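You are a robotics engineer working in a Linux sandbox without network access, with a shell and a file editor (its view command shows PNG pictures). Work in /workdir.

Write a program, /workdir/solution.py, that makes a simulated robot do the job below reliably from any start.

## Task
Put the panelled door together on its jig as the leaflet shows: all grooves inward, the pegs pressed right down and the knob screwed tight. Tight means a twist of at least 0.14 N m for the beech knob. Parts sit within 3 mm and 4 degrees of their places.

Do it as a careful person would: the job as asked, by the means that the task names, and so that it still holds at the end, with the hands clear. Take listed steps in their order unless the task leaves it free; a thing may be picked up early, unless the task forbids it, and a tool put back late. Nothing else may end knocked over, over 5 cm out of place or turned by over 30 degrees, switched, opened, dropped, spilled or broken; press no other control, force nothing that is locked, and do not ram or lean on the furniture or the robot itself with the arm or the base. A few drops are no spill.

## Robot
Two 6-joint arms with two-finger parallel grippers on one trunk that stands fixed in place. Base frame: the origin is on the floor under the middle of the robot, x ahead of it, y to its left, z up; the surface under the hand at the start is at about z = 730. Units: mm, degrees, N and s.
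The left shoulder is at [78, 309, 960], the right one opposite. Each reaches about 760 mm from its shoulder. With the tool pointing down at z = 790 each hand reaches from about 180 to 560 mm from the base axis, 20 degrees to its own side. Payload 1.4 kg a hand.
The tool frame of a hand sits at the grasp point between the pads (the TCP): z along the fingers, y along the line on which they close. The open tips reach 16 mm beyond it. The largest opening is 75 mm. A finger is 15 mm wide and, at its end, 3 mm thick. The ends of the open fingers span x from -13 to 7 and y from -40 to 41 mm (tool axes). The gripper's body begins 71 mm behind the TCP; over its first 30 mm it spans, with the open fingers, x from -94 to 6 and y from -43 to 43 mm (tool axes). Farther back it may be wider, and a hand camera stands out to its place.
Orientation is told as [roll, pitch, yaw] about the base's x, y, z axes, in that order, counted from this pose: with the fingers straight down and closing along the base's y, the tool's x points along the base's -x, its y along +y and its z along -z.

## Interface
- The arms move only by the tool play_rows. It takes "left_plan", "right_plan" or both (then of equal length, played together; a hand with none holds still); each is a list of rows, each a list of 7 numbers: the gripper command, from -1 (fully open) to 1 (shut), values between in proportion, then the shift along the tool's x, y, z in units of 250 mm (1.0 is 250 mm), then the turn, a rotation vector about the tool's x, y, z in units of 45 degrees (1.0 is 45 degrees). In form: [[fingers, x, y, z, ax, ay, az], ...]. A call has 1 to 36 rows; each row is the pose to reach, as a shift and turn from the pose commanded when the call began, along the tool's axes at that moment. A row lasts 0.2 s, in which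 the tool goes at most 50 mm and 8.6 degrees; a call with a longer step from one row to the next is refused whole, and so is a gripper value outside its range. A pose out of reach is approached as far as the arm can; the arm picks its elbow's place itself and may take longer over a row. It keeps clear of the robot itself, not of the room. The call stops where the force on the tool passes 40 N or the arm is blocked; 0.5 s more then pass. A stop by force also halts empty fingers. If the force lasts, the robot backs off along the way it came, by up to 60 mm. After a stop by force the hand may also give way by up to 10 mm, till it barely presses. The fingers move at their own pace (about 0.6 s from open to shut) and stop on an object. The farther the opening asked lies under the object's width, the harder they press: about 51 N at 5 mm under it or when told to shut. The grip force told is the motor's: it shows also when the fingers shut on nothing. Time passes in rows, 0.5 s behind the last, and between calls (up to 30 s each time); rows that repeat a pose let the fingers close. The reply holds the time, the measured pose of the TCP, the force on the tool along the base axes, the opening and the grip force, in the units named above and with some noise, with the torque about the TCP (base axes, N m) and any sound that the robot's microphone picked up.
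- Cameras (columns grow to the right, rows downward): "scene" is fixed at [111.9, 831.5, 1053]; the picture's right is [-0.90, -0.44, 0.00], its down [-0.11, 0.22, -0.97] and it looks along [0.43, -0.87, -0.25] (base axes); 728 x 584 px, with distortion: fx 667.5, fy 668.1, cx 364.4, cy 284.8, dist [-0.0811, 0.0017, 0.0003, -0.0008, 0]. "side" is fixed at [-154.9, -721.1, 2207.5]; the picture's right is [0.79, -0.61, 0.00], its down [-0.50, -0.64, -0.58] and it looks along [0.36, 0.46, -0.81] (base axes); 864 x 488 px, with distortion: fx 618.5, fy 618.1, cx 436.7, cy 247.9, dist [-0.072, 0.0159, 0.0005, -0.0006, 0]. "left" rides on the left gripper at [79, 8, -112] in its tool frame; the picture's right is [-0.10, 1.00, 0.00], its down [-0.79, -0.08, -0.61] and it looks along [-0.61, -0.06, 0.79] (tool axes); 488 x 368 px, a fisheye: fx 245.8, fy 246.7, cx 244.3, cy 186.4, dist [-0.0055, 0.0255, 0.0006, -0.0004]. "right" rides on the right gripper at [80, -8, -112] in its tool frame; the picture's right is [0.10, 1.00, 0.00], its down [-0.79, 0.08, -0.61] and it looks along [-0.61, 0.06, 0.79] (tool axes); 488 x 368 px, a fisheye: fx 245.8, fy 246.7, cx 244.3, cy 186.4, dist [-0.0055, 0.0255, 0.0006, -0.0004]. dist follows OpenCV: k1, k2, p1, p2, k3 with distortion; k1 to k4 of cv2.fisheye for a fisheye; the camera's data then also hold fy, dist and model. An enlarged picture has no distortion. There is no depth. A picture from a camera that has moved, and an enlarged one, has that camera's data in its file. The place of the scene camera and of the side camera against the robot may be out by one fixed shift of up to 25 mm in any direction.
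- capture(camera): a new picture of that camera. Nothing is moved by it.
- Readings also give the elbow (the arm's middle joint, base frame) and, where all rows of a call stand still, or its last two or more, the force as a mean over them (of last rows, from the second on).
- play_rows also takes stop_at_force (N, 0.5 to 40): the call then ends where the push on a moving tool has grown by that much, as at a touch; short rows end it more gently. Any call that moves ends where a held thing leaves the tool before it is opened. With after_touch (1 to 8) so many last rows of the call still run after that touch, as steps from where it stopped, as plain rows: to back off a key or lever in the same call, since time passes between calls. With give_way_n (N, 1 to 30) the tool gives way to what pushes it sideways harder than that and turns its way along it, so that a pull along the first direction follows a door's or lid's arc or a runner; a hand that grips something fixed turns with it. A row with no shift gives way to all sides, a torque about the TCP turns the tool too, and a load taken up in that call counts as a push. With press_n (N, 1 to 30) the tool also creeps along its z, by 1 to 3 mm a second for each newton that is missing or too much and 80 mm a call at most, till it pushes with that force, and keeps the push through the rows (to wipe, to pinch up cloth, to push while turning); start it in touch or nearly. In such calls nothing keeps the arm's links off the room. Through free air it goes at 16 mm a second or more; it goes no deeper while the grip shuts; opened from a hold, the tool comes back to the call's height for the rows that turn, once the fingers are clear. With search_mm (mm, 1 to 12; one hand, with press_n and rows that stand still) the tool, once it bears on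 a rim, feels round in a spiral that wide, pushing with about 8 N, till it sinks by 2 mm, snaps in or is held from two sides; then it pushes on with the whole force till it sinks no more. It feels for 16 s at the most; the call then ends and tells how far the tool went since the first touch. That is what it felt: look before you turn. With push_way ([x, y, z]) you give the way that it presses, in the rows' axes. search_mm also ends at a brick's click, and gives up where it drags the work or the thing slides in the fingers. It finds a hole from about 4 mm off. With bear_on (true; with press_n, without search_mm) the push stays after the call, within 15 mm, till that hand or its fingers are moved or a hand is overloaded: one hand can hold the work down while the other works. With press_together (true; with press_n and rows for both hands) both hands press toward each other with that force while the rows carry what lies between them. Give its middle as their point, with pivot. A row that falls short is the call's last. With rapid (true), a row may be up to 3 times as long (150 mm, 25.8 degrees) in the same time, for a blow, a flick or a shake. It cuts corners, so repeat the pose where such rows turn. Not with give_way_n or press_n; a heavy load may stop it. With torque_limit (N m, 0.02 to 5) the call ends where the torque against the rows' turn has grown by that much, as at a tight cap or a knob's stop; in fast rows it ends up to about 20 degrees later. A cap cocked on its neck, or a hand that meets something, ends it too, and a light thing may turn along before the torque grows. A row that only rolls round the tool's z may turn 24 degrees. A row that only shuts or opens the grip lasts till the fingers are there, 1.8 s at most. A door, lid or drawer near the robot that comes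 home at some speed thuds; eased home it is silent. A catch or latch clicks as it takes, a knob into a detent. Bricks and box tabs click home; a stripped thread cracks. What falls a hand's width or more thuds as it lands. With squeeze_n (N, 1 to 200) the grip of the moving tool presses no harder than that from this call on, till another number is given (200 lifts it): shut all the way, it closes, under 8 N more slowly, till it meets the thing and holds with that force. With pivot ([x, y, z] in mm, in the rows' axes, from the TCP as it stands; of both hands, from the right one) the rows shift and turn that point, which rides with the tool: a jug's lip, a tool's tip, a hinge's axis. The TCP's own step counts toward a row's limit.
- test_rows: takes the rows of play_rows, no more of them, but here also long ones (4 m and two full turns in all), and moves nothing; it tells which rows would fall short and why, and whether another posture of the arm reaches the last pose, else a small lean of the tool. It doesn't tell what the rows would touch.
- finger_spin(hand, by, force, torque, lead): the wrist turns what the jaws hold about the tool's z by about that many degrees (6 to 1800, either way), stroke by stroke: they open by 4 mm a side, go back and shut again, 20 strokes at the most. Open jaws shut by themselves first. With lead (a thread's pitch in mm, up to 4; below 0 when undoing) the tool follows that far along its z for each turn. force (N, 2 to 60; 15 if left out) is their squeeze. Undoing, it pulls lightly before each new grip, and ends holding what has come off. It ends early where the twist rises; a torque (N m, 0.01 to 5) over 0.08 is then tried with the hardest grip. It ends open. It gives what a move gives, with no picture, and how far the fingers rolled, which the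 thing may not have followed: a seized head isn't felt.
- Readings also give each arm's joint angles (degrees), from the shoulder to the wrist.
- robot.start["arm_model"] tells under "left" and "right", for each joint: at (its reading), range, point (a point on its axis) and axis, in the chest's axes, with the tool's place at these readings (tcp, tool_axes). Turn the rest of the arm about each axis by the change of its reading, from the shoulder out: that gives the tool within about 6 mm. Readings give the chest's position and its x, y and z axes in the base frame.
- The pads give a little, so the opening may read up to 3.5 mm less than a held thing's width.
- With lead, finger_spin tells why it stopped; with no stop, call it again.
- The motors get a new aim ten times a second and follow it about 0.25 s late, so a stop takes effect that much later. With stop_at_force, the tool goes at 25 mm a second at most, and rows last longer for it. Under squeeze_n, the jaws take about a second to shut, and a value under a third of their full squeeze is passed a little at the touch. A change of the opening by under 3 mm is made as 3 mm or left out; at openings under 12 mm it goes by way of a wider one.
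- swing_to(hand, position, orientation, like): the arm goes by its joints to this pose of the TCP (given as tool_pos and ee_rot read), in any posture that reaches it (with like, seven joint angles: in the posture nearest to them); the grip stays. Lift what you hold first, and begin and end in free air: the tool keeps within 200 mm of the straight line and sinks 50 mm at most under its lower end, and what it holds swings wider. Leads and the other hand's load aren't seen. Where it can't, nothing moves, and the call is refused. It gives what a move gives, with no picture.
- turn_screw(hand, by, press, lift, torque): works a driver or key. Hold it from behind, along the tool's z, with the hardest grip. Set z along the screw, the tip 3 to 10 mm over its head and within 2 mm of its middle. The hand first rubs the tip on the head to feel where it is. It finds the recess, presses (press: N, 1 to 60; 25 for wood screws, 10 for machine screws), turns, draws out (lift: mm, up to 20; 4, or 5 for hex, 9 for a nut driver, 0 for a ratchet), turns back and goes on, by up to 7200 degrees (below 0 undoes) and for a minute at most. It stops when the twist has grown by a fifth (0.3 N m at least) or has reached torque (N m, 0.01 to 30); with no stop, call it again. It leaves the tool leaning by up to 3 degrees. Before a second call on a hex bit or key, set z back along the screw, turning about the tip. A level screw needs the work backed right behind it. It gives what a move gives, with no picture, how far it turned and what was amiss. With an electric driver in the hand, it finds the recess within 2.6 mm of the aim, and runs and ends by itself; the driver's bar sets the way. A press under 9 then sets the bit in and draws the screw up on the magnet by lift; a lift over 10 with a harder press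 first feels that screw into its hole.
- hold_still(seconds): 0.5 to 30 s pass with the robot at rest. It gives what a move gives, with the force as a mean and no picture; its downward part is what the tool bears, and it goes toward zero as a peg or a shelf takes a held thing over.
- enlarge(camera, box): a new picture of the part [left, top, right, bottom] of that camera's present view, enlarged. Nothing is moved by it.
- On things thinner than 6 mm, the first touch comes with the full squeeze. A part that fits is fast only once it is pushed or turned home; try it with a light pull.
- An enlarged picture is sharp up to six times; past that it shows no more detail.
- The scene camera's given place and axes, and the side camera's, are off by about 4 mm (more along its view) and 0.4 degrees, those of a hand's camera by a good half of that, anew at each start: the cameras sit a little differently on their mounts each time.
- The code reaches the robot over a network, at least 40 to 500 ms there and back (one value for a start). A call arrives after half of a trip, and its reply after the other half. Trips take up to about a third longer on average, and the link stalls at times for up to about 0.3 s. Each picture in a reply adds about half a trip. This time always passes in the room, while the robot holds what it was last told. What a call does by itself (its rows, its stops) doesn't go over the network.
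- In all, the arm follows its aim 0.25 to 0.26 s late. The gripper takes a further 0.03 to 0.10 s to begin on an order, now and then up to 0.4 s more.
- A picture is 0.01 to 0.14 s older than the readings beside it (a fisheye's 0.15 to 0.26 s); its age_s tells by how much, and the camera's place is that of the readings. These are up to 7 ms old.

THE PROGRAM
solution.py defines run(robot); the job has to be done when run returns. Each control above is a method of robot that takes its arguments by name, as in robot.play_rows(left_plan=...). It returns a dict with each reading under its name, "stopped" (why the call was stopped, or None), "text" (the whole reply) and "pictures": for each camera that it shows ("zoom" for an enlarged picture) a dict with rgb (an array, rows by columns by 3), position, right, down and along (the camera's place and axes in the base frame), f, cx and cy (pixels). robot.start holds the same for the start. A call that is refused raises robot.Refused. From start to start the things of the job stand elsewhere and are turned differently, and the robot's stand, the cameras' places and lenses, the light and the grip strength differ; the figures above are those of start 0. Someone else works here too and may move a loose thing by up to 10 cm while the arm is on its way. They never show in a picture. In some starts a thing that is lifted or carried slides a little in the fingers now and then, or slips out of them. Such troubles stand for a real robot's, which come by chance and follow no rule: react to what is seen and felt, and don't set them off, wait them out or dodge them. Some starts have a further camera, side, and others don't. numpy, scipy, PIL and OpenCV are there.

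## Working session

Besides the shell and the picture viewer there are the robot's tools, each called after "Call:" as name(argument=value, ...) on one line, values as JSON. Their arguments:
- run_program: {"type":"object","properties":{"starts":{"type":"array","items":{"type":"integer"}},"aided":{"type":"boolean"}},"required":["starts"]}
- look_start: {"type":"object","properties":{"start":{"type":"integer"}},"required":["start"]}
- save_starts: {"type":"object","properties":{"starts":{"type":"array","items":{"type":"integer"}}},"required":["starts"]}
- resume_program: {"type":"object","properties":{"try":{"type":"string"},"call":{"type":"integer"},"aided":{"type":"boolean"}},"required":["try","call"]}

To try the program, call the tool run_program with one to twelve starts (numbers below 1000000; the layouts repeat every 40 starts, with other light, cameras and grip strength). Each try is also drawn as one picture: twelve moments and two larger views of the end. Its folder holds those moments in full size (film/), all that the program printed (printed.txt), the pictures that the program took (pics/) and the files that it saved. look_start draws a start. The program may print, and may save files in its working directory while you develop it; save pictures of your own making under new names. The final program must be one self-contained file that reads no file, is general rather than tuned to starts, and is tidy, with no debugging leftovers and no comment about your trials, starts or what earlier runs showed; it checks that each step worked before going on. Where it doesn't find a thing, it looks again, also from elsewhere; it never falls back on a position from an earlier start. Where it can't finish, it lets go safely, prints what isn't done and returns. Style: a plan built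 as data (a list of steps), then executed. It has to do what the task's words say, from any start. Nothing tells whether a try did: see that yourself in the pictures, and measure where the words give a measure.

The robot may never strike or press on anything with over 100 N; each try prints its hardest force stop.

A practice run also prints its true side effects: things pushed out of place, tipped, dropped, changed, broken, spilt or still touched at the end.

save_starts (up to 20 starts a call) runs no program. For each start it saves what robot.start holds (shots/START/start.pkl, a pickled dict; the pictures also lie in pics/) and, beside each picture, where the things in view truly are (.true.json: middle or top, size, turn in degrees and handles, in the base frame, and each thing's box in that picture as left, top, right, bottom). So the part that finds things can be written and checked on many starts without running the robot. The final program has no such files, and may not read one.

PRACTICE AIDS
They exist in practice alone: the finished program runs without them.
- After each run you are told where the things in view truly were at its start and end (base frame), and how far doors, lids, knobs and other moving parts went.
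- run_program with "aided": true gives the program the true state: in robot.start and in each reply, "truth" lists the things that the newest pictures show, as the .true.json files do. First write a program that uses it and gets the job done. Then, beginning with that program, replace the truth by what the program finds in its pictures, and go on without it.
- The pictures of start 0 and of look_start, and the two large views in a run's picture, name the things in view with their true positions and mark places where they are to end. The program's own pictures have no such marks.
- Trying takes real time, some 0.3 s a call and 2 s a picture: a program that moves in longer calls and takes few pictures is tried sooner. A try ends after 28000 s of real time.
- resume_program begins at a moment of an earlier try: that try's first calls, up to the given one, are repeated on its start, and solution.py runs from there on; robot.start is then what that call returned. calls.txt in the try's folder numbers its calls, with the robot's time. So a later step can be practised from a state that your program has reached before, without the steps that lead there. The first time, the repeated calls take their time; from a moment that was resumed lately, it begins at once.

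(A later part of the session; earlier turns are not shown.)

```bash
cd /workdir; sed -n 290,325p dev/src/7_job.py; cat dev/src/8_plan.py; cat dev/src/2_shapes.py
```

```text
        def aim(x, lead, y=0.0, yaw=0.0):
            T = moved(level, x + 0.5 * lead, y + trim) @ flat(0, 0, yaw)
            return arm.aim(tipped(T, np.clip(tilt_of(start) - x - lead, 0, tilt_of(start))) @ hold, (0.1 * lead, 0, -2))

        while stalls < len(WAGS):
            (lead, sway, turn), was, x = WAGS[stalls], load.pose()[0, 3], arm.pose()[0, 3] - origin
            lead = min(lead + 12 * (x > 15 and not stalls), end[0, 3] + beyond + 2 * stalls - was)
            phases = np.arange(16 if stalls else 6 + lead // 3) * math.pi / 4
            rows = [aim(x, lead * min(1, (k + 1) / (3 + lead / 4)), sway * math.sin(a), -turn * math.cos(a)) for k, a in enumerate(phases)]
            arm.play(arm.trembling(rows + [aim(x, lead)]))
            self.stir(0.4)
            self.check_load(grasp)
            if load.pose()[2, 3] > 5 + tilt_of(start) / 4:
                break
            if load.pose()[0, 3] > end[0, 3] - (1.0 if beyond > 5 else 4.0):
                return True
            stalls = 0 if load.pose()[0, 3] > was + 3 else stalls + 1
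            trim = np.clip(trim + 0.6 * (start[1, 3] - load.pose()[1, 3]), -3, 3)
        return False

    def withdraw(self, grasp, start):
        """Slide the load back out of the door and let it lie there."""
        arm = grasp.arm
        for pull in (0.5, 1.5, 3):
            T = arm.holding(moved(start, -3))
            arm.play(arm.trembling([arm.aim(U, (-pull, 0, -1.5)) for U in blend(arm.pose(), T, 4 + rows_between(arm.pose(), T, 3, 2))]))
            self.stir(1.5)
            self.check_load(grasp)
            if grasp.thing.pose()[0, 3] < start[0, 3] + 1:
                break
        self.release(grasp, 12)

    def nudge(self, thing, short, aside, back=0.0):
        """Push a part of the door if it is so far short of home, or its point so far back is so far aside. Tells whether it did."""
        x, y = offset(thing, back)
        point = thing.goal[:2, 3] + (x - back, y)


# ------------------------------------------------------------------ the plan

# Each step: what it does, the method, and the method's arguments. Goals are (x, y, yaw) on the board.
PLAN = [
    ("finding the jig", Job.find_jig, {}),
    ("finding the parts", Job.search, {}),
    ("right end rail", Job.slide_in, dict(kind="end rail", goal=(-11.5, -140, 0), entry=-43, let_go=-11.5)),
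    ("middle rail", Job.slide_in, dict(kind="middle rail", goal=(-11.5, 26, 0), entry=-43, let_go=-11.5)),
    ("left end rail", Job.slide_in, dict(kind="end rail", goal=(-11.5, 140, 180), entry=-43, let_go=-11.5)),
    ("first short panel", Job.slide_in, dict(kind="short panel", goal=(27, 82, 90), entry=-106, let_go=9)),
    ("first long panel", Job.slide_in, dict(kind="long panel", goal=(27, -56, 90), entry=-106, let_go=9)),
    ("long muntin", Job.slide_in, dict(kind="long muntin", goal=(-11.5, -56, 90), entry=-93, let_go=-30)),
    ("short muntin", Job.slide_in, dict(kind="short muntin", goal=(-11.5, 82, 90), entry=-93, let_go=-30)),
    ("second short panel", Job.slide_in, dict(kind="short panel", goal=(-50, 82, 90), entry=-106, let_go=-68)),
    ("second long panel", Job.slide_in, dict(kind="long panel", goal=(-50, -56, 90), entry=-106, let_go=-68)),
    ("knob stile", Job.slide_in, dict(kind="knob stile", goal=(-92.5, 0, 90), entry=-124, let_go=-92.5, tolerance=1.0)),
    ("left peg of the knob stile", Job.press_peg, dict(stile="knob stile", hole=1)),
    ("left peg of the hinge stile", Job.press_peg, dict(stile="hinge stile", hole=1)),
    ("right peg of the knob stile", Job.press_peg, dict(stile="knob stile", hole=0)),
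    ("right peg of the hinge stile", Job.press_peg, dict(stile="hinge stile", hole=0)),
    ("knob on its stud", Job.set_knob, {}),
    ("knob screwed tight", Job.screw_knob, {}),
    ("squaring the door", Job.square_door, {}),
    ("check of the door", Job.check_door, {}),
]


def run(robot):
    job, todo = Job(robot), list(PLAN)
    try:
        while todo:
            job.attempt(*todo[0])
            todo.pop(0)
        print("The door is put together.")
    except (Trouble, robot.Refused) as trouble:
        print(f"Stopped: {trouble}. Not done: {'; '.join(name for name, _, _ in todo)}.")
    job.finish()

# ------------------------------------------------------------------ the parts and the gripper

DARK, SIDE, TOP, UNSURE = 0, 1, 2, -9    # how light a face looks


def ring(radius, z, count=16, x=0.0, y=0.0):
    a = np.arange(count) * 2 * math.pi / count
    return np.c_[x + radius * np.cos(a), y + radius * np.sin(a), np.full(count, float(z))]


class Shape:
    """A union of boxes (x0, x1, y0, y1, z0, z1, tone of the sides, tone of the top), long along x.

    Holes are (x, y, z, radius). A turned part also has a profile of (radius, z), maybe a waist's height, and a tone.
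    """

    def __init__(self, boxes, holes=(), profile=(), waist=-1, tone=TOP, period=180, step=4.0):
        table = np.array(boxes, float)
        self.boxes, self.tones = table[:, :6].reshape(-1, 3, 2), table[:, 6:].astype(int)
        self.bounds = np.stack([self.boxes[:, :, 0].min(0), self.boxes[:, :, 1].max(0)], 1)
        self.length, self.width, self.height = self.bounds[:, 1] - self.bounds[:, 0]
        self.holes, self.tone, self.period, self.round = holes, tone, 15 if profile else period, bool(profile)
        self.skin, self.waist = np.concatenate([ring(r, z, 48) for r, z in profile]) if profile else None, waist
        self.weight = 6e-6 * np.diff(self.boxes).prod(1).sum()
        self.edges, self.edge_ways = self.sample_edges(step)

    def contains(self, points):
        p = points[:, None, :]
        return ((p > self.boxes[:, :, 0]) & (p < self.boxes[:, :, 1])).all(2).any(1)

    def sample_edges(self, step):
        """Points on the outer edges of the union, with the direction of each edge."""
        points, ways = [], []
        for box, axis in itertools.product(self.boxes, range(3)):
            a, b = (axis + 1) % 3, (axis + 2) % 3
            count = max(1, int((box[axis, 1] - box[axis, 0]) / step))
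            for i, j in itertools.product((0, 1), repeat=2):
                p = np.zeros((count, 3))
                p[:, axis] = np.linspace(*box[axis], 2 * count + 1)[1::2]
                p[:, a], p[:, b] = box[a, i], box[b, j]
                around = [0.1 * (s * np.eye(3)[a] + t * np.eye(3)[b]) for s in (-1, 1) for t in (-1, 1)]
                p = p[sum(self.contains(p + d).astype(int) for d in around) == 1]
                points.append(p)
                ways.append(np.tile(np.eye(3)[axis], (len(p), 1)))
        return np.concatenate(points), np.concatenate(ways)


def block(x, y, z0, z1, side=SIDE, top=TOP):
    """A box; a single number for x or y is a half width."""
    x, y = ((-v, v) if np.isscalar(v) else sorted(v) for v in (x, y))
    return (*x, *y, z0, z1, side, top)


def grooved(length, width, core, top=19.7):
    return [block(length, width, 0, 6.4, top=UNSURE), block(length, core, 6.4, 13.5, UNSURE), block(length, width, 13.5, top)]


def stile(groove_side):
    boxes = grooved(160, 19, (12 * groove_side, -19 * groove_side), 20)
    boxes += [block((150.5 * end, 160 * end), 19, 6.4, 13.5) for end in (-1, 1)]
    if groove_side < 0:
        boxes.append(block((STUD - 3, STUD + 3), 3, 20, 32, UNSURE, UNSURE))
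    return Shape(boxes, [(x, 3 * groove_side, 20, 5.2) for x in (-PEG_Y, PEG_Y)], period=360)


def muntin(length):
    return Shape(grooved(length, 14.85, 8.3, 19.5) + [block(length + 5, 8.3, 7.8, 12.35)], step=3)


def panel(length):
    return Shape([block(length - 6.2, 21.6, 0, 7.8, UNSURE), block(length, 27.73, 7.8, 12.4),
                  block(length - 12, 16, 12.4, 18, TOP)])


def resting(shape, T, things):
    """The pose in which a shape comes to rest when it is let down at T on these things, given as (shape, pose)."""
    T = flat(T[0, 3], T[1, 3], yaw_of(T))
    sole = np.array([(x, y, box[2, 0]) for box in shape.boxes for x, y in itertools.product(
        *(np.linspace(low + 2, high - 2, 2 + int((high - low) / 7)) for low, high in box[:2]))])
    ground = np.full(len(sole), -20.0)
    for other, U in things:
        p = apply(inv(U) @ T, sole)[:, :2]
        over = ((p[:, None] > other.boxes[:, :2, 0]) & (p[:, None] < other.boxes[:, :2, 1])).all(2)
        ground = np.maximum(ground, np.where(over, other.boxes[:, 2, 1], -np.inf).max(1) + U[2, 3] + p @ U[2, :2])
    plane = np.c_[np.ones(len(sole)), sole[:, :2]]
    z, along, across = linprog((1, 0, 0), -plane, sole[:, 2] - ground, bounds=[(None, None), (-0.7, 0.7), (-0.7, 0.7)]).x
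    return T @ pose((0, 0, z), np.degrees(np.arctan((across, -along, 0))))


STUD, PEG_Y, PEG_HOME, TENON_END, TENON_SPOT = 26.0, 138.0, 3.0, 89.7, 79.0
PEG_RACK = [(-128, -205 - 38 * i) for i in range(4)]
SHAPES = {
    "board": Shape([block(173, 400, -20, 0, TOP, DARK)], step=10),
    "jig": Shape([block((89, 100), 174, 0, 11.8), block((55, 89), (160.7, 174), 0, 11.8),
                  block((55, 89), (-160.7, -174), 0, 11.8), block((-142, -114), (-333.3, -191), 0, 14.4)]),
    "pedestal": Shape([block((-70, 163), 432, 790, 853, UNSURE, UNSURE)], step=500),
    "pedestal's cover": Shape([block((-70, 166), 435, 790, 855, UNSURE, UNSURE)], step=500),    # what it may hide from a camera
    "hinge stile": stile(1),
    "knob stile": stile(-1),
    "end rail": Shape(grooved(61.85, 19.95, (-19.95, 13)) + [block(TENON_END, (-9.6, 13.6), 7.8, 12.35)],
                      [(x, 2, 12.35, 5.9) for x in (-78.1, 78.1)], period=360),
    "middle rail": Shape(grooved(61.85, 17.9, 11) + [block(TENON_END, 11.6, 7.8, 12.35)]),
    "long muntin": muntin(63.7),
    "short muntin": muntin(37.7),
    "long panel": panel(68.63),
    "short panel": panel(42.66),
    "peg": Shape([block(5, 5, 0, 34, UNSURE, UNSURE)], profile=[(3.85, 0), (5, 1.6), (5, 32.4), (3.85, 34)], tone=DARK),
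    "knob": Shape([block(15, 15, 0, 30, UNSURE, UNSURE)], waist=7,
                  profile=[(10, 0), (10, 2.5), (9, 11.5), (13, 13.7), (15, 17), (15, 24), (13, 27.6), (8, 29.6), (1, 30)]),
}

# Cross-sections of a finger from its tip back: tool z, the span in tool x, the thickness.
FINGER = np.array([[16, -2, 7, 2.5], [8, -10, 7, 4.5], [0, -18, 7, 6], [-19, -35, 7, 10.5],
                   [-35, -55, 7, 17], [-45, -90, 8, 25], [-52, -94, 8, 28], [-60, -94, 8, 28]])
TIP = 16.0
# The two outlines of an open finger that meet at its tip, as the hand's camera sees them.
FINGER_OUTLINES = [((-7, 37.3, 10), (-24, 37.9, -7)), ((7, 40, 13), (7, 43.1, -4))]


def finger_corners(gap, sign):
    """The four corners of each cross-section of one finger, in the tool frame."""
    return np.array([[(x, sign * (gap / 2 + y), z) for x in (back, front) for y in (0, thick)]
                     for z, back, front, thick in FINGER])
```

```bash
cd /workdir; cat dev/src/4_filter.py
```

```text
# ------------------------------------------------------------------ what is known of the world

LYING, PILED = (1, 1, 0, 0, 0, 1), (1, 1, 0.5, 1, 0.5, 1)    # how a thing can move that lies flat, or on other things
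JOINT_TYPICAL = np.array([10, 30, 85, 65, 90, 0], float)
# Spread of each joint's error in degrees: offset, gain, sag, slow drift and play.
JOINT_ERRORS = np.array([[2.2] * 6, [0.5] * 6, [0, 0.6, 0.6, 0.6, 0.3, 0], [0.12] * 6, [0.04, 0.04, 0.04, 0.08, 0.08, 0.1]])


def point_rows(twists, point):
    """How a point moves with each of these twists about the origin."""
    return twists[:3] + np.cross(twists[3:].T, point).T


def piled(T):
    return abs(T[2, 3]) > 2.5 or T[2, 2] < 0.999


class Frame:
    """A pose that the filter estimates."""

    def __init__(self, T):
        self.T, self.index = T, None

    def pose(self):
        return self.T

    def shift(self, d):
        self.T = self.T @ pose(d[:3], d[3:])


class Thing(Frame):
    """A part or a fixture. While a hand holds it, T is its pose in that hand's tool frame."""

    def __init__(self, kind, T):
        super().__init__(T)
        self.kind, self.shape = kind, SHAPES[kind]
        self.hand = self.goal = None
        self.fixed = self.lost = False
        self.trail = []    # the poses from which it may have fallen
        self.misses = []    # the arm and the tilt of each grasp that missed it

    def pose(self):
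        return self.T if self.hand is None else self.hand.pose() @ self.T

    def jacobian(self, size):
        A = np.zeros((6, size)) if self.hand is None else self.hand.jacobian(size)
        A[:, self.index] += adjoint(self.pose())
        return A


class ArmModel:
    """Where an arm's tool and camera truly are, given its joint readings."""

    def __init__(self, world, side, tool, camera):
        self.world, self.side = world, side
        self.shoulder = pose((60, 300 * side, 960))
        self.root = world.add(Frame(self.shoulder), [8] * 3 + [0.15] * 3)
        self.mount = world.add(Frame(inv(tool) @ camera), [2.0] * 3 + [0.25] * 3)
        self.errors, self.index = np.zeros_like(JOINT_ERRORS), None
        world.add(self, JOINT_ERRORS.ravel())
        self.q, self.gap, self.tool = inverse(side, moved(TOOL_DOWN, 400, 300 * side, 850)), 75.0, None
        rows = point_rows(self.jacobian(len(world.P)), self.pose()[:3, 3])
        rows[:, world.base.index] = 0
        world.measure(rows, np.zeros(3), 2.5)    # mid-reach the fingertips are near their readings, whatever the angles' errors
        self.q, self.tool = inverse(side, tool), None

    def shift(self, d):
        self.errors = self.errors + d.reshape(-1, 6)
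        self.tool = None

    def basis(self, q):
        T, points, axes = chain(self.side, q)
        lever = np.cross(apply(T, (-44, 0, -110)) - points, (0, 0, -1))
        sag = (lever * axes).sum(1) / 300 - (0, 1.2, 0.8, 0, 0, 0)
        return np.array([np.ones(6), (q - JOINT_TYPICAL) / 100, sag, np.ones(6), np.ones(6)])

    def stand(self):
        return self.world.base.T @ self.root.T @ inv(self.shoulder)

    def joint_errors(self, q):
        return (self.errors * self.basis(q)).sum(0)

    def pose_at(self, q):
        return self.stand() @ forward(self.side, q + self.joint_errors(q))

    def pose(self):
        if self.tool is None:
            self.tool = self.pose_at(self.q)
        return self.tool

    def camera(self):
        return self.pose() @ self.mount.T

    def joints_for(self, T):
        """The joint readings at which the tool is truly at T, or None."""
        q = inverse(self.side, inv(self.stand()) @ T)
        return None if q is None else q - self.joint_errors(q - self.errors[0])

    def jacobian(self, size):
        A, stand, basis = np.zeros((6, size)), self.stand(), self.basis(self.q)
        _, points, axes = chain(self.side, self.q + (self.errors * basis).sum(0))
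        axes = axes @ stand[:3, :3].T * RAD
        twists = np.c_[np.cross(apply(stand, points), axes), axes].T
        A[:, self.index] = np.tile(twists, len(basis)) * basis.ravel()
        A[:, self.world.base.index] = adjoint(self.world.base.T)
        A[:, self.root.index] = adjoint(self.world.base.T @ self.root.T)
        return A

    def camera_jacobian(self, size):
        A = self.jacobian(size)
        A[:, self.mount.index] += adjoint(self.camera())
        return A

    def set_reading(self, tool):
        q = inverse(self.side, tool)
        if q is not None:
            travel = np.abs(q - self.q).sum()
            for row, length in ((3, 80.0), (4, 1.0)):
                keep = math.exp(-travel / length)
                self.errors[row] *= keep
                self.world.blur(self.index[6 * row:6 * row + 6], JOINT_ERRORS[row] * math.sqrt(1 - keep ** 2), keep)
            self.q, self.tool = q, None


class World:
    """A Kalman filter over the robot's stand, the arms' errors and the poses of all things."""

    def __init__(self):
        self.blocks, self.things, self.P = [], [], np.zeros((0, 0))
        self.random, self.heard = np.random.default_rng(0), ""
        self.base = self.add(Frame(np.eye(4)), [15, 15, 3, 0.05, 0.05, 1.5])
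        self.board, self.jig = self.add_thing("board", np.eye(4), 0), self.add_thing("jig", np.eye(4), 0)
        self.board.fixed = self.jig.fixed = True
        self.base.shape = SHAPES["pedestal's cover"]

    def add(self, item, sigma):
        size, sigma = len(self.P), np.asarray(sigma, float)
        item.index = np.arange(size, size + len(sigma))
        self.P = np.pad(self.P, (0, len(sigma)))
        self.P[item.index, item.index] = sigma ** 2
        self.blocks.append(item)
        return item

    def add_thing(self, kind, T, sigma):
        self.things.append(self.add(Thing(kind, T), np.multiply(sigma, LYING)))
        return self.things[-1]

    def blur(self, index, sigma, keep=1.0):
        """Add uncertainty: a sigma for each of these states, or a matrix whose columns are ways in which they change together."""
        ways = sigma if np.ndim(sigma) == 2 else np.diag(sigma)
        self.P[index] *= keep
        self.P[:, index] *= keep
        self.P[np.ix_(index, index)] += ways @ ways.T

    def put(self, thing, T, sigma, hand=None):
        """Start a thing's estimate afresh at T."""
        thing.hand, thing.lost, thing.trail = hand, False, []
        thing.T = T if hand is None else inv(hand.pose()) @ T
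        self.blur(thing.index, sigma, 0.0)

    def found_at(self, thing, T, mm=1.5):
        self.put(thing, T, np.multiply(mm, PILED if piled(T) else LYING))

    def let_fall(self, thing, since):
        """A held thing has left the fingers on its way from since: it lies about there if it was down already, else it is lost."""
        T = thing.pose()
        way = np.linalg.norm(T[:2, 3] - since[:2, 3])
        trail = [T] + blend(T, since, 1 + int(way / 11))[:11]
        self.put(thing, flat(*trail[len(trail) // 2][:2, 3], yaw_of(T)), np.multiply(4, LYING))
        if max(T[2, 3], since[2, 3]) > 5:
            thing.lost, thing.trail = True, trail

    def attach(self, thing, hand, turn):
        """From now on the thing rides with this hand; its frame is turned by turn, which leaves its looks the same."""
        size, T = len(self.P), thing.pose() @ turn
        F = np.eye(size)
        F[thing.index] = np.linalg.solve(adjoint(T), thing.jacobian(size) - hand.jacobian(size))
        thing.hand, thing.T, self.P = hand, inv(hand.pose()) @ T, F @ self.P @ F.T

    def disturb(self, thing, mm):
        """A lying thing may have been pushed by about this much. Pushes that nobody saw don't add up without end."""
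        scale = np.multiply((1, 1, 0, 0, 0, min(100 / thing.shape.length, 2)), LYING)
        left = ((1 + 1.2 * mm) * scale) ** 2 - self.P[thing.index, thing.index]
        self.blur(thing.index, np.sqrt(left.clip(0, (mm * scale) ** 2)))

    def shift(self, d):
        for item in self.blocks:
            item.shift(d[item.index])

    def measure(self, rows, misses, sigma):
        gain = self.P @ rows.T @ np.linalg.inv(rows @ self.P @ rows.T + sigma ** 2 * np.eye(len(rows)))
        self.shift(gain @ misses)
        self.P = self.P - gain @ rows @ self.P

    def rests_at(self, thing, z):
        """Take in that the thing's bottom was felt to be at this height."""
        place = thing.pose()[:3, 3]
        self.measure(point_rows(thing.jacobian(len(self.P)), place)[2:], [z - place[2]], 0.3)

    def known(self):
        return [thing for thing in self.things if not thing.lost]

    def solids(self, *but):
        """Shape and pose of all that is known to lie about."""
        return [(t.shape, t.T) for t in self.known() if t.hand is None and t not in but]

    def align(self, edges, A, P):
        """Search widely for the twist A x that lays these edges on the picture; give x and what is left of P."""
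        lever = np.array([1, 1, 1, 200, 200, 200])[:, None]
        variance, axes = np.linalg.eigh((lever * A) @ P @ (lever * A).T)
        change = P @ (lever * A).T @ axes / np.sqrt(variance.clip(1e-6))    # of x, for one sigma along each axis
        lines = [e.linearise() for e in edges]
        J = np.concatenate([line[1] for line in lines]) @ A @ change
        width = np.percentile(np.linalg.norm(J, axis=1), 80)
        if width < 0.7:
            return np.zeros(len(P)), P
        reach = round(min(3.5 * width + 2, 45))
        rise = np.concatenate([e.view.edge_profiles(line[0], e.normals, reach)[1] for e, line in zip(edges, lines)])
        rise = (rise / max(np.percentile(rise.max(1), 60), 5)).clip(0, 1) ** 2
        keep = self.random.permutation(len(J))[:350]
        J, rise, best = J[keep], rise[keep], np.zeros((1, 6))
        for jitter in (1.1, 0.5, 0.25, 0.12, 0.06, 0.03):
            blur = max(0.4 * jitter * width, 0.6)
            wide = cv2.dilate(rise, np.ones((1, 2 * int(2 * blur) + 1), np.uint8))
            wide = np.pad(cv2.GaussianBlur(wide, (0, 1), 2 * blur), ((0, 0), (1, 1)))
            trials = np.r_[best, best[np.arange(1500) % len(best)] + jitter * self.random.normal(size=(1500, 6))]
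            column = (2 * (trials @ J.T + reach) + 1.5).clip(0, wide.shape[1] - 1).astype(int)
            score = wide[np.arange(len(J)), column].sum(1) * 40 / (len(J) + 20) - 0.25 * (trials ** 2).sum(1)
            best = trials[np.argsort(-score)[:40]]
        return change @ best[0], P - change @ change.T

    def normal_equations(self, arm, edges, scale):
        """Information and gradient of the robust edge fit."""
        size = len(self.P)
        eye, H, b = arm.camera_jacobian(size), np.zeros((size, size)), np.zeros(size)
        for e in edges:
            px, J, per_mm = e.linearise()
            miss = (px * e.normals).sum(1) - e.found
            noise = np.hypot(0.3, 0.25 * per_mm) * np.where(e.sharp, 1, 2.5)
            weight = (e.strength / e.view.contrast).clip(0, 1) ** 2 / (1 + (miss / (scale * noise)) ** 2) ** 2
            weight /= noise ** 2 * (2 + len(miss) / 25)
            A = e.body.jacobian(size) - eye
            H += A.T @ (J.T @ (J * weight[:, None])) @ A
            b += A.T @ (J.T @ (weight * miss))
        return H, b

    def fit(self, arm, views, offset=(0, 0)):
        """Take in one look of an arm's camera. The search starts offset by so many mm. Gives each thing's agreement."""
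        size, things, wide = len(self.P), self.known(), views[0]
        for view in views:
            view.free[:] = 1
            view.hide_gripper(arm.mount.T, arm.gap)

        def gather(view):
            fingers = finger_edges(view, things, arm) if arm.gap > 74 else []
            return expected_edges(view, things + [self.base], things), fingers

        def advance(step):
            self.shift(step)
            total[:] += step
            for view in views:
                view.camera = arm.camera()

        total, P = np.zeros(size), self.P
        A = arm.camera_jacobian(size)[:2]
        advance(P @ A.T @ np.linalg.solve(A @ P @ A.T, offset))
        edges, fingers = gather(wide)
        groups = [([e for e in edges if e.body.hand is None], self.board)] + [([e], e.body) for e in fingers + edges]
        for group, body in groups:
            if sum(len(e.points) for e in group) >= 8:
                step, P = self.align(group, body.jacobian(size) - arm.camera_jacobian(size), P)
                advance(step)
        H = np.zeros((size, size))
        for used, reach, scales in ((views[:1], 4, (6, 4, 3)), (views, 3, (4, 3, 2.5)), (views, 2, (2.5, 2.5))):
            edges = [e for view in used for e in sum(gather(view), [])]
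            for e in edges:
                e.search(round(max(reach, 0.6 * reach * e.view.f[0] / wide.f[0])))
            for view in used:
                view.contrast = max(6, 0.5 * np.percentile(np.concatenate([[0]] + [e.strength for e in edges if e.view is view]), 70))
            for scale in scales:
                H, b = self.normal_equations(arm, edges, scale)
                advance(self.P @ np.linalg.solve(np.eye(size) + H @ self.P, H @ total - b) - total)
        P = self.P @ np.linalg.inv(np.eye(size) + H @ self.P)
        self.P = (P + P.T) / 2
        return {thing: Agreement([e for e in edges if e.body is thing]) for thing in self.things}

    def first_fit(self, arm, views):
        """Fit an arm's first look, searching from several offsets. Tells whether the jig was recognised."""
        before, results = self.save(), []
        for offset in itertools.product((0, -30, 30), (0, -40, 40)):
            fits = self.fit(arm, views, offset)
            results.append((sum(fit.hits - 0.5 * fit.count for fit in fits.values()), offset))
            self.restore(before)
        fits = self.fit(arm, views, max(results)[1])
        found = fits[self.jig].count > 30 and fits[self.jig].share > 0.8 and fits[self.board].hits > 35
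        if not found:
            self.restore(before)
        return found

    def fit_widely(self, arm, views):
        """Fit a look. Where much of it disagrees, the arm may be farther off its readings than was thought."""
        def score(fits):
            return np.array([sum(fit.score for t, fit in fits.items() if t.hand is None and t.fixed >= fixed) for fixed in (0, 1)])

        before = self.save()
        fits = self.fit(arm, views)
        hits, count = np.sum([(fit.hits, fit.count) for t, fit in fits.items() if t.hand is None and t is not self.board], 0)
        if count - hits > 12 + 0.08 * count:
            after = self.save()
            self.restore(before)
            self.blur(arm.index[18:24], [0.8] * 6)
            wider = self.fit(arm, views)
            if (score(wider) - score(fits) > (15 + 0.06 * count, -5)).all():
                return wider
            self.restore(after)
        return fits

    def take_in(self, arm, views):
        """Fit a look; things that don't fit where they were get a wider search, or are given up as lost."""
        before = self.save()
        fits = self.fit_widely(arm, views)
        doubtful = [t for t, fit in fits.items() if fit.poor and not t.fixed and t.hand is None and t.kind != "peg"]
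        if doubtful:
            found = {t: self.settle(t, views, t.T, piled(t.T)) for t in doubtful}
            self.restore(before)
            for thing, (fit, T) in found.items():
                if fit.good and fit.hits > fits[thing].hits:
                    self.found_at(thing, T)
                elif fits[thing].share < 0.3 and fits[thing].count > 40:
                    thing.lost = True
            fits = self.fit_widely(arm, views)
        return fits

    def save(self):
        return self.P.copy(), [dict(vars(item)) for item in self.blocks]

    def restore(self, saved):
        self.P = saved[0].copy()
        for item, fields in zip(self.blocks, saved[1]):
            vars(item).update(fields)

    def settle(self, thing, views, T, on_top=False):
        """Try a thing near pose T, maybe on top of others, in views whose cameras are known; gives the agreement and the pose."""
        trial = Thing(thing.kind, T)
        things = [t for t in self.known() if t is not thing] + [trial]
        for spread in (5, 2.5, 1) if on_top else (4, 1):
            if on_top:
                trial.T = resting(trial.shape, trial.T, self.solids(thing))
            edges = [e for view in views for e in expected_edges(view, things + [self.base], [trial])]
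            if edges:
                sigma = np.multiply((spread, spread, 2, 2, 2, spread * 100 / max(trial.shape.length, 100)), PILED if piled(trial.T) else LYING)
                trial.shift(self.align(edges, adjoint(trial.T), np.diag(sigma ** 2))[0])
        for e in edges:
            e.search(3)
        return Agreement(edges), trial.T

    def check_ends(self, thing, views):
        """Turn a lying thing end for end if it fits these views better so."""
        (same, _), (turned, T) = (self.settle(thing, views, thing.T @ flat(0, 0, turn), piled(thing.T)) for turn in (0, 180))
        if turned.good and turned.score > same.score + 15 and turned.share > same.share:
            self.found_at(thing, T)

    def agreement(self, views, *wanted):
        """How well these things, as they are believed to be, agree with the views."""
        things = self.known() + [thing for thing in wanted if thing not in self.things]
        edges = [e for view in views for e in expected_edges(view, things + [self.base], wanted)]
        for e in edges:
            e.search(round(3 * e.view.f[0] / views[0].f[0]))
        return Agreement(edges)

    def find_board(self, views):
        """A first guess at the board: a dark rectangle on the light table."""
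        grid = level_grid((160, 800), (-650, 650), 750, 5)
        _, T = best_match(plan_map(views, grid, [self.base]), grid, 480, range(-20, 21, 2), board_zones)
        self.base.T = inv(moved(T, z=750))

    def find_lost(self, views, thorough):
        """Search these views for the things that are lost, the largest first.

        A thing has to show all its sides. A thorough search asks for less, and also tries it on top of others.
        """
        grid = level_grid((-200, 200), (-430, 430), 15, 2)
        image = plan_map(views, grid, [self.base], footprint(self.board.shape, flat(0, 0), grid, -6))
        for thing in 2 * sorted(self.things, key=lambda t: (t.lost, -t.shape.length * t.shape.width)):
            if thing.lost and thing.kind != "peg":
                guesses = [T @ flat(0, 0, turn) for T in likely_places(thing.shape, image, grid) for turn in range(0, thing.shape.period, 180)]
                results = [self.settle(thing, views, T) for T in guesses]
                results = [(fit, T) for fit, T in results if fit.good and fit.sides > 2 + (thing.shape.length < 300)]
                if results:
                    self.found_at(thing, max(results, key=lambda r: r[0].share)[1])
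                elif thorough:
                    self.find_awkward(thing, views, guesses)
                    thorough = False
            if not thing.lost and thing is not self.board and thing.hand is None:
                image[footprint(thing.shape, thing.T, grid, 3)] = -0.3

    def find_awkward(self, thing, views, guesses):
        """Look for a thing that lies against others, on them or over the board's edge: with it the pictures make more sense."""
        results = [self.settle(thing, views, T) for T in guesses] + [self.settle(thing, views, T, True) for T in guesses + thing.trail]
        results = sorted((r for r in results if r[0].good and r[0].sides > 1), key=lambda r: -r[0].score)[:5]
        without = self.agreement(views, *self.known()).score
        gains = [(self.agreement(views, *self.known(), Thing(thing.kind, T)).score - without, T) for _, T in results]
        gain, T = max(gains, key=lambda r: r[0], default=(0, None))
        if gain > 20 * len(views):
            self.found_at(thing, T, 2)


class Agreement:
    """How well a thing's expected edges were found: in all, and on the worst of the sides in sight."""

    def __init__(self, edges):
        hits, side = [np.zeros(0, bool)], [np.zeros(0, int)]
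        for e in edges:
            px, J, per_mm = e.linearise()
            near = np.abs((px * e.normals).sum(1) - e.found) < np.where(e.sharp, 0.5, 2.0) + 0.7 * per_mm
            x, y = (J[:, :3] @ e.body.pose()[:3, :2]).T
            hits.append(near & (e.strength > 0.35 * e.view.contrast))
            side.append(np.where(np.abs(x) > np.abs(y), x > 0, 2 + (y > 0)))
        hits, side = np.concatenate(hits), np.concatenate(side)
        shares = [hits[side == k].mean() for k in range(4) if (side == k).sum() >= 5]
        self.count, self.hits, self.sides = len(hits), hits.sum(), len(shares)
        self.share, self.score = self.hits / max(self.count, 1), self.hits - 1.5 * (self.count - self.hits)
        self.worst = min(shares, default=self.share)
        self.good = self.count >= 15 and self.share > 0.7 and self.worst > (0.35 if self.share < 0.85 else 0.2)
        self.poor = self.count >= 25 and (self.share < 0.6 or self.worst < 0.2)
```

```bash
cd /workdir; cat dev/src/6_grasp.py
```

```text
# ------------------------------------------------------------------ choosing a grasp

PAD = np.array([1.0, 0.0, 9.0])    # the middle of the pads' contact with a part, in the tool frame
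# Things that are held by a round part: its diameter, and the fingertips' height over the thing's bottom.
ROUND_GRIPS = {"peg": (10, 21), "knob": (30, 13), "knob stile": (6, 21.5)}
# How far a held thing may slip between two looks: along, across and up between the pads, and turning about these axes.
SLIP_FLAT, SLIP_ROUND = (1.0, 0.1, 0.6, 0.3, 1.5, 0.2), (0.3, 0.1, 0.6, 0.3, 1.2, 1.0)
PRESSES = (8, 14, 20, 25, 30, 35)    # N on a peg
FIRM_STROKE = 30
TILTS = (0, -8, 8, -16, 16, -24, 24, -32, -40)


def lowest_tip(T, gap):
    return min(apply(T, finger_corners(gap, sign).reshape(-1, 3))[:, 2].min() for sign in (-1, 1))


def cheapest(options, size=2):
    """The tuple with the lowest cost at its head."""
    return min(options, key=lambda option: option[0], default=(math.inf,) + (None,) * (size - 1))


def crowding(room):
    """The cost of having only so many mm of room around the hand."""
    return max(0, 7 - room) / 3 + max(0, 3.5 - room) if room > 1 else math.inf


class Grasp:
    """One way for an arm to hold a thing: fingers across its width, so far along it, the hand tilted along it."""

    def __init__(self, arm, thing, flip, offset, tilt):
        self.arm, self.thing, self.offset, self.tilt, self.round = arm, thing, offset, tilt, thing.kind in ROUND_GRIPS
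        rolled = min(16 * abs(thing.pose()[2, 1]), 3.5 if "panel" in thing.kind else 5)    # the lower finger has to clear the board
        self.width, level = ROUND_GRIPS.get(thing.kind, (thing.shape.width, 3.5 + rolled))
        self.gap, self.rise = min(75.0, self.width + 20), thing.shape.height + 12 - level
        G = flat(offset, 0, flip) @ pose(turn=(0, tilt, 0)) @ TOOL_DOWN @ pose(-PAD)
        self.hold = moved(G, z=level - lowest_tip(G, 0))
        self.awkward = (tilt / 14) ** 2 + (0 if self.round else (offset / (0.2 * thing.shape.length)) ** 2)
        if thing.kind == "peg":    # the camera would see the hole at a grazing angle
            self.awkward += (max(0, -tilt - 12) / 4) ** 2
        if thing.kind == "knob stile":    # its weight would swivel it between the pads
            self.awkward += 2 * abs(math.cos(flip * RAD))
        self.squeeze = 200 if self.width <= 10 else 40
        pads = flat(offset, 0, flip, apply(self.hold, PAD)[2])
        self.slip = np.linalg.solve(adjoint(np.eye(4)), adjoint(pads)) * (SLIP_ROUND if self.round else SLIP_FLAT)

    @staticmethod
    def options(arms, thing):
        shape = thing.shape
        flips, offsets = range(0, shape.period, 180), [k * shape.length / 10 for k in (0, -1, 1, -2, 2)]
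        if thing.kind in ROUND_GRIPS:
            flips, offsets = range(0, shape.period, 15), [0 if shape.round else STUD]
        return [Grasp(arm, thing, *choice) for arm in arms for choice in itertools.product(flips, offsets, TILTS)]

    def tool(self, T):
        """The tool's pose for the thing at T."""
        return T @ self.hold

    def strain(self, stations, things, gap):
        """The cost of having the thing at these poses, and those poses, turned as suits best if the thing allows."""
        shape, best = self.thing.shape, (math.inf, None)
        turned = [[T @ flat(0, 0, turn) for T in stations] for turn in range(0, 360, shape.period)]
        for cost, poses in sorted(((max(self.arm.stretch(self.tool(T)) for T in poses), poses) for poses in turned), key=lambda o: o[0]):
            if cost < best[0]:
                room = min(self.arm.clearance(self.tool(T), gap, things) for T in poses)
                cost += 6 * any(self.arm.hidden(self.tool(T), T[:3, 3]) for T in poses)
                best = cheapest([best, (cost + crowding(room), poses)])
        return best

    def pick_cost(self, T, things):
        """The cost of taking the thing where it lies at T, its pose for that, and the gap of the fingers."""
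        for extra, gap in ((0, self.gap), (4, self.width + 12)):
            cost, poses = self.strain([T], things, gap)
            if poses:
                return self.awkward + extra + cost + 3 * self.thing.misses.count((self.arm, self.tilt)), poses[0], gap
        return math.inf, None, None

    def work_cost(self, stations, things):
        if self.thing.kind == "knob" and self.tilt:
            return math.inf, None
        cost, poses = self.strain(stations, things, self.width + 5)
        return self.awkward + cost, poses


def free_places(arm, thing, things):
    """Poses on the board where the thing could lie with room around it."""
    outline = thing.shape.edges[::3]
    for x, y in itertools.product(range(-150, 151, 30), range(-330, 331, 55)):
        for yaw in range(0, thing.shape.period, 45):
            points = apply(flat(x, y, yaw), outline)
            if (np.abs(points[:, :2]) < (171, 395)).all() and arm.room(points, np.zeros(len(points)), things) > 14:
                yield flat(x, y, yaw)


def in_the_way(thing, T):
    """Whether a thing lying at T reaches into the area in which the door is put together."""
    x, y, _ = apply(T, thing.shape.edges).T
    return ((x < 90) & (np.abs(y) < 174)).any()


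def plan_grasp(arms, thing, stations):
    """The best grasp of the thing on its way to the stations: cost, grasp, and the place for a regrasp or None."""
    things = arms[0].obstacles(thing)
    grasps = Grasp.options(arms, thing)
    picks = [(g.pick_cost(thing.T, things)[0], g) for g in grasps]
    works = [(g.work_cost(stations, things)[0], g) for g in grasps]
    best = cheapest([(pick + work, g, None) for (pick, g), (work, _) in zip(picks, works) if pick < 20], 3)
    if best[0] > (19 if thing.kind == "peg" else 9):
        picks, works = ([o for arm in arms for o in sorted((o for o in options if o[1].arm is arm and o[0] < math.inf), key=lambda o: o[0])[:6]]
                        for options in (picks, works))
        for T in free_places(arms[0], thing, things):
            cost = 7 + (np.linalg.norm(T[:2, 3] - thing.T[:2, 3]) + np.linalg.norm(T[:2, 3] - stations[0][:2, 3])) / 300
            if cost + cheapest(picks)[0] + cheapest(works)[0] < best[0]:
                down, grasp = cheapest([(c + g.strain([T], things, g.gap)[0], g) for c, g in picks if cost + c + cheapest(works)[0] < best[0]])
                up = [c + g.awkward + g.strain([T], things, g.gap)[0] for c, g in works if cost + down + c < best[0]]
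                best = cheapest([best, (cost + down + min(up, default=math.inf), grasp, T)])
    return best


def plan_push(arms, thing, point, way):
    """The best way to push a thing with shut fingers, by way along the line through point: cost, arm, the tool's pose at first touch."""
    things, (points, _), options = arms[0].obstacles(thing), hand_points(0), []
    line = flat(*point, math.degrees(math.atan2(way[1], way[0])))
    along, outline = line[:2, 0], apply(inv(line) @ thing.T, thing.shape.edges)
    behind = outline[np.abs(outline[:, 1]) < 12, 0].min() - 30
    for level, yaw, lean, tilt, arm in itertools.product((4, 14, 23), (-90, 90, 0, 180), (0, -10, 10, -20, 20, -38, 38), TILTS, arms):
        cost = (tilt / 14) ** 2 + (lean / 8) ** 2 + level / 8 + (yaw % 180 == 0)
        if cost < cheapest(options)[0]:
            T = flat(0, 0, yaw) @ pose(turn=(lean, 0, 0)) @ pose(turn=(0, tilt, 0)) @ TOOL_DOWN
            T = line @ moved(T, behind, -apply(T, (2.5, 0, 13))[1], level - lowest_tip(T, 0))
            if arm.reach(moved(T, *(25 * along + way))) is None:
                continue
            for _ in range(7):
                apart = distances(thing.shape, thing.T, apply(T, points)).min()
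                T = moved(T, *(apart * along))
            path = [moved(T, *shift) for shift in (-7 * along, way / 2, way + 4 * along)]
            cost += max(map(arm.stretch, path)) + 3 * arm.hidden(T, thing.T[:3, 3]) if apart < 0.5 else math.inf
            room = min(arm.clearance(U, 0, things) for U in path) if cost < cheapest(options)[0] else 0
            options.append((cost + crowding(room), arm, T))
    return cheapest([option for option in options if option[0] < math.inf], 3)


def plan_press(arms, peg):
    """The best way to press on the top of a peg with shut fingertips: cost, arm and the tool's pose."""
    things, options = arms[0].obstacles(peg), []
    for tilt, yaw, arm in itertools.product(TILTS, range(0, 360, 15), arms):
        T = flat(0, 0, yaw) @ pose(turn=(0, tilt, 0)) @ TOOL_DOWN
        tips = apply(T, [(x, 0, TIP) for x in (0, 2.5, 5)])
        T = moved(T, *(apply(peg.T, (0, 0, 34)) - tips[np.argmin(tips[:, 2] - (0, 0.2, 0))]))
        cost = (tilt / 14) ** 2 + arm.stretch(T) + min(np.abs(inv(arm.pose()) @ T - np.eye(4))[:3].dot((60, 60, 60, 1)).max() / 30, 2)
        if cost < cheapest(options)[0]:
            q = arm.aim(T, (0, 0, -PRESSES[-1]))
            beyond = max(0, (JOINT_LIMITS[:, 0] - q).max(), (q - JOINT_LIMITS[:, 1]).max(), (10 - arm.allowance(q, 0)) / 3)
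            options.append((cost + 2 * beyond + crowding(arm.clearance(T, 0, things)), arm, T))
    if cheapest(options)[0] == math.inf:
        raise Trouble("no hand can press the peg")
    return cheapest(options)


def ease_of_taking(arms, thing, T):
    """The cost of the best grasp of a thing that lies at T, 30 at most."""
    things, best = arms[0].obstacles(thing), 30
    for grasp in sorted(Grasp.options(arms, thing), key=lambda g: g.awkward):
        if grasp.awkward < best - 1:
            best = min(best, grasp.pick_cost(T, things)[0])
    return best


def plan_shove(arms, thing):
    """The push that takes a thing to where it is easier to grip, without running into others; None if there is none."""
    solids, options, best = arms[0].world.solids(thing), [], (math.inf, None)
    for heading, length in itertools.product(range(0, 360, 90), (22, 45)):
        way = length * flat(0, 0, yaw_of(thing.T) + heading)[:2, 0]
        path = [resting(thing.shape, moved(thing.T, *(share * way)), solids) for share in (0.3, 0.6, 1, 1.15)]
        if all(-1 < T[2, 3] < thing.T[2, 3] + 2.5 for T in path) and (np.abs(path[-1][:2, 3]) < (160, 385)).all():
            ease = ease_of_taking(arms, thing, path[2])
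            if ease < 25:
                options.append((ease + length / 30 + np.linalg.norm(path[2][:2, 3]) / 50, way))
    for cost, way in sorted(options, key=lambda option: option[0]):
        if cost < best[0]:
            best = cheapest([best, (cost + plan_push(arms, thing, thing.T[:2, 3], way)[0] / 2, way)])
    return best[1]


def plan_spin(arms, knob):
    """The best way to turn the knob clockwise in strokes: cost, grasp, the yaw at which a stroke begins, and its angle.

    Last comes the yaw at which a short firm stroke begins: there the pads close along x, and can push the stile too.
    """
    things, options = arms[0].obstacles(knob), []
    for arm in arms:
        grasp = Grasp(arm, knob, 0, 0, 0)
        tools = {yaw: grasp.tool(flat(*knob.T[:2, 3], yaw, 18)) for yaw in range(0, 360, 15)}
        costs = {yaw: arm.stretch(T) if arm.clearance(T, grasp.gap, things) > 2 else math.inf for yaw, T in tools.items()}
        for first, sweep in itertools.product(tools, (150, 120, 90, 60)):
            rolls = [arm.joints_for(tools[(first - a) % 360]) for a in (0, sweep)]
            cost = max(costs[(first - a) % 360] for a in range(0, sweep + 1, 15))
            if cost < math.inf and abs(rolls[0][5] - rolls[1][5]) < sweep + 40:
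                askew, firm = min((abs(wrap(first - a - FIRM_STROKE / 2 - 90, 180)), a) for a in range(0, sweep - FIRM_STROKE + 1, 15))
                options.append((cost + 300 / sweep + askew / 8, grasp, first, sweep, first - firm))
    if not options:
        raise Trouble("no hand can turn the knob")
    return cheapest(options)
```

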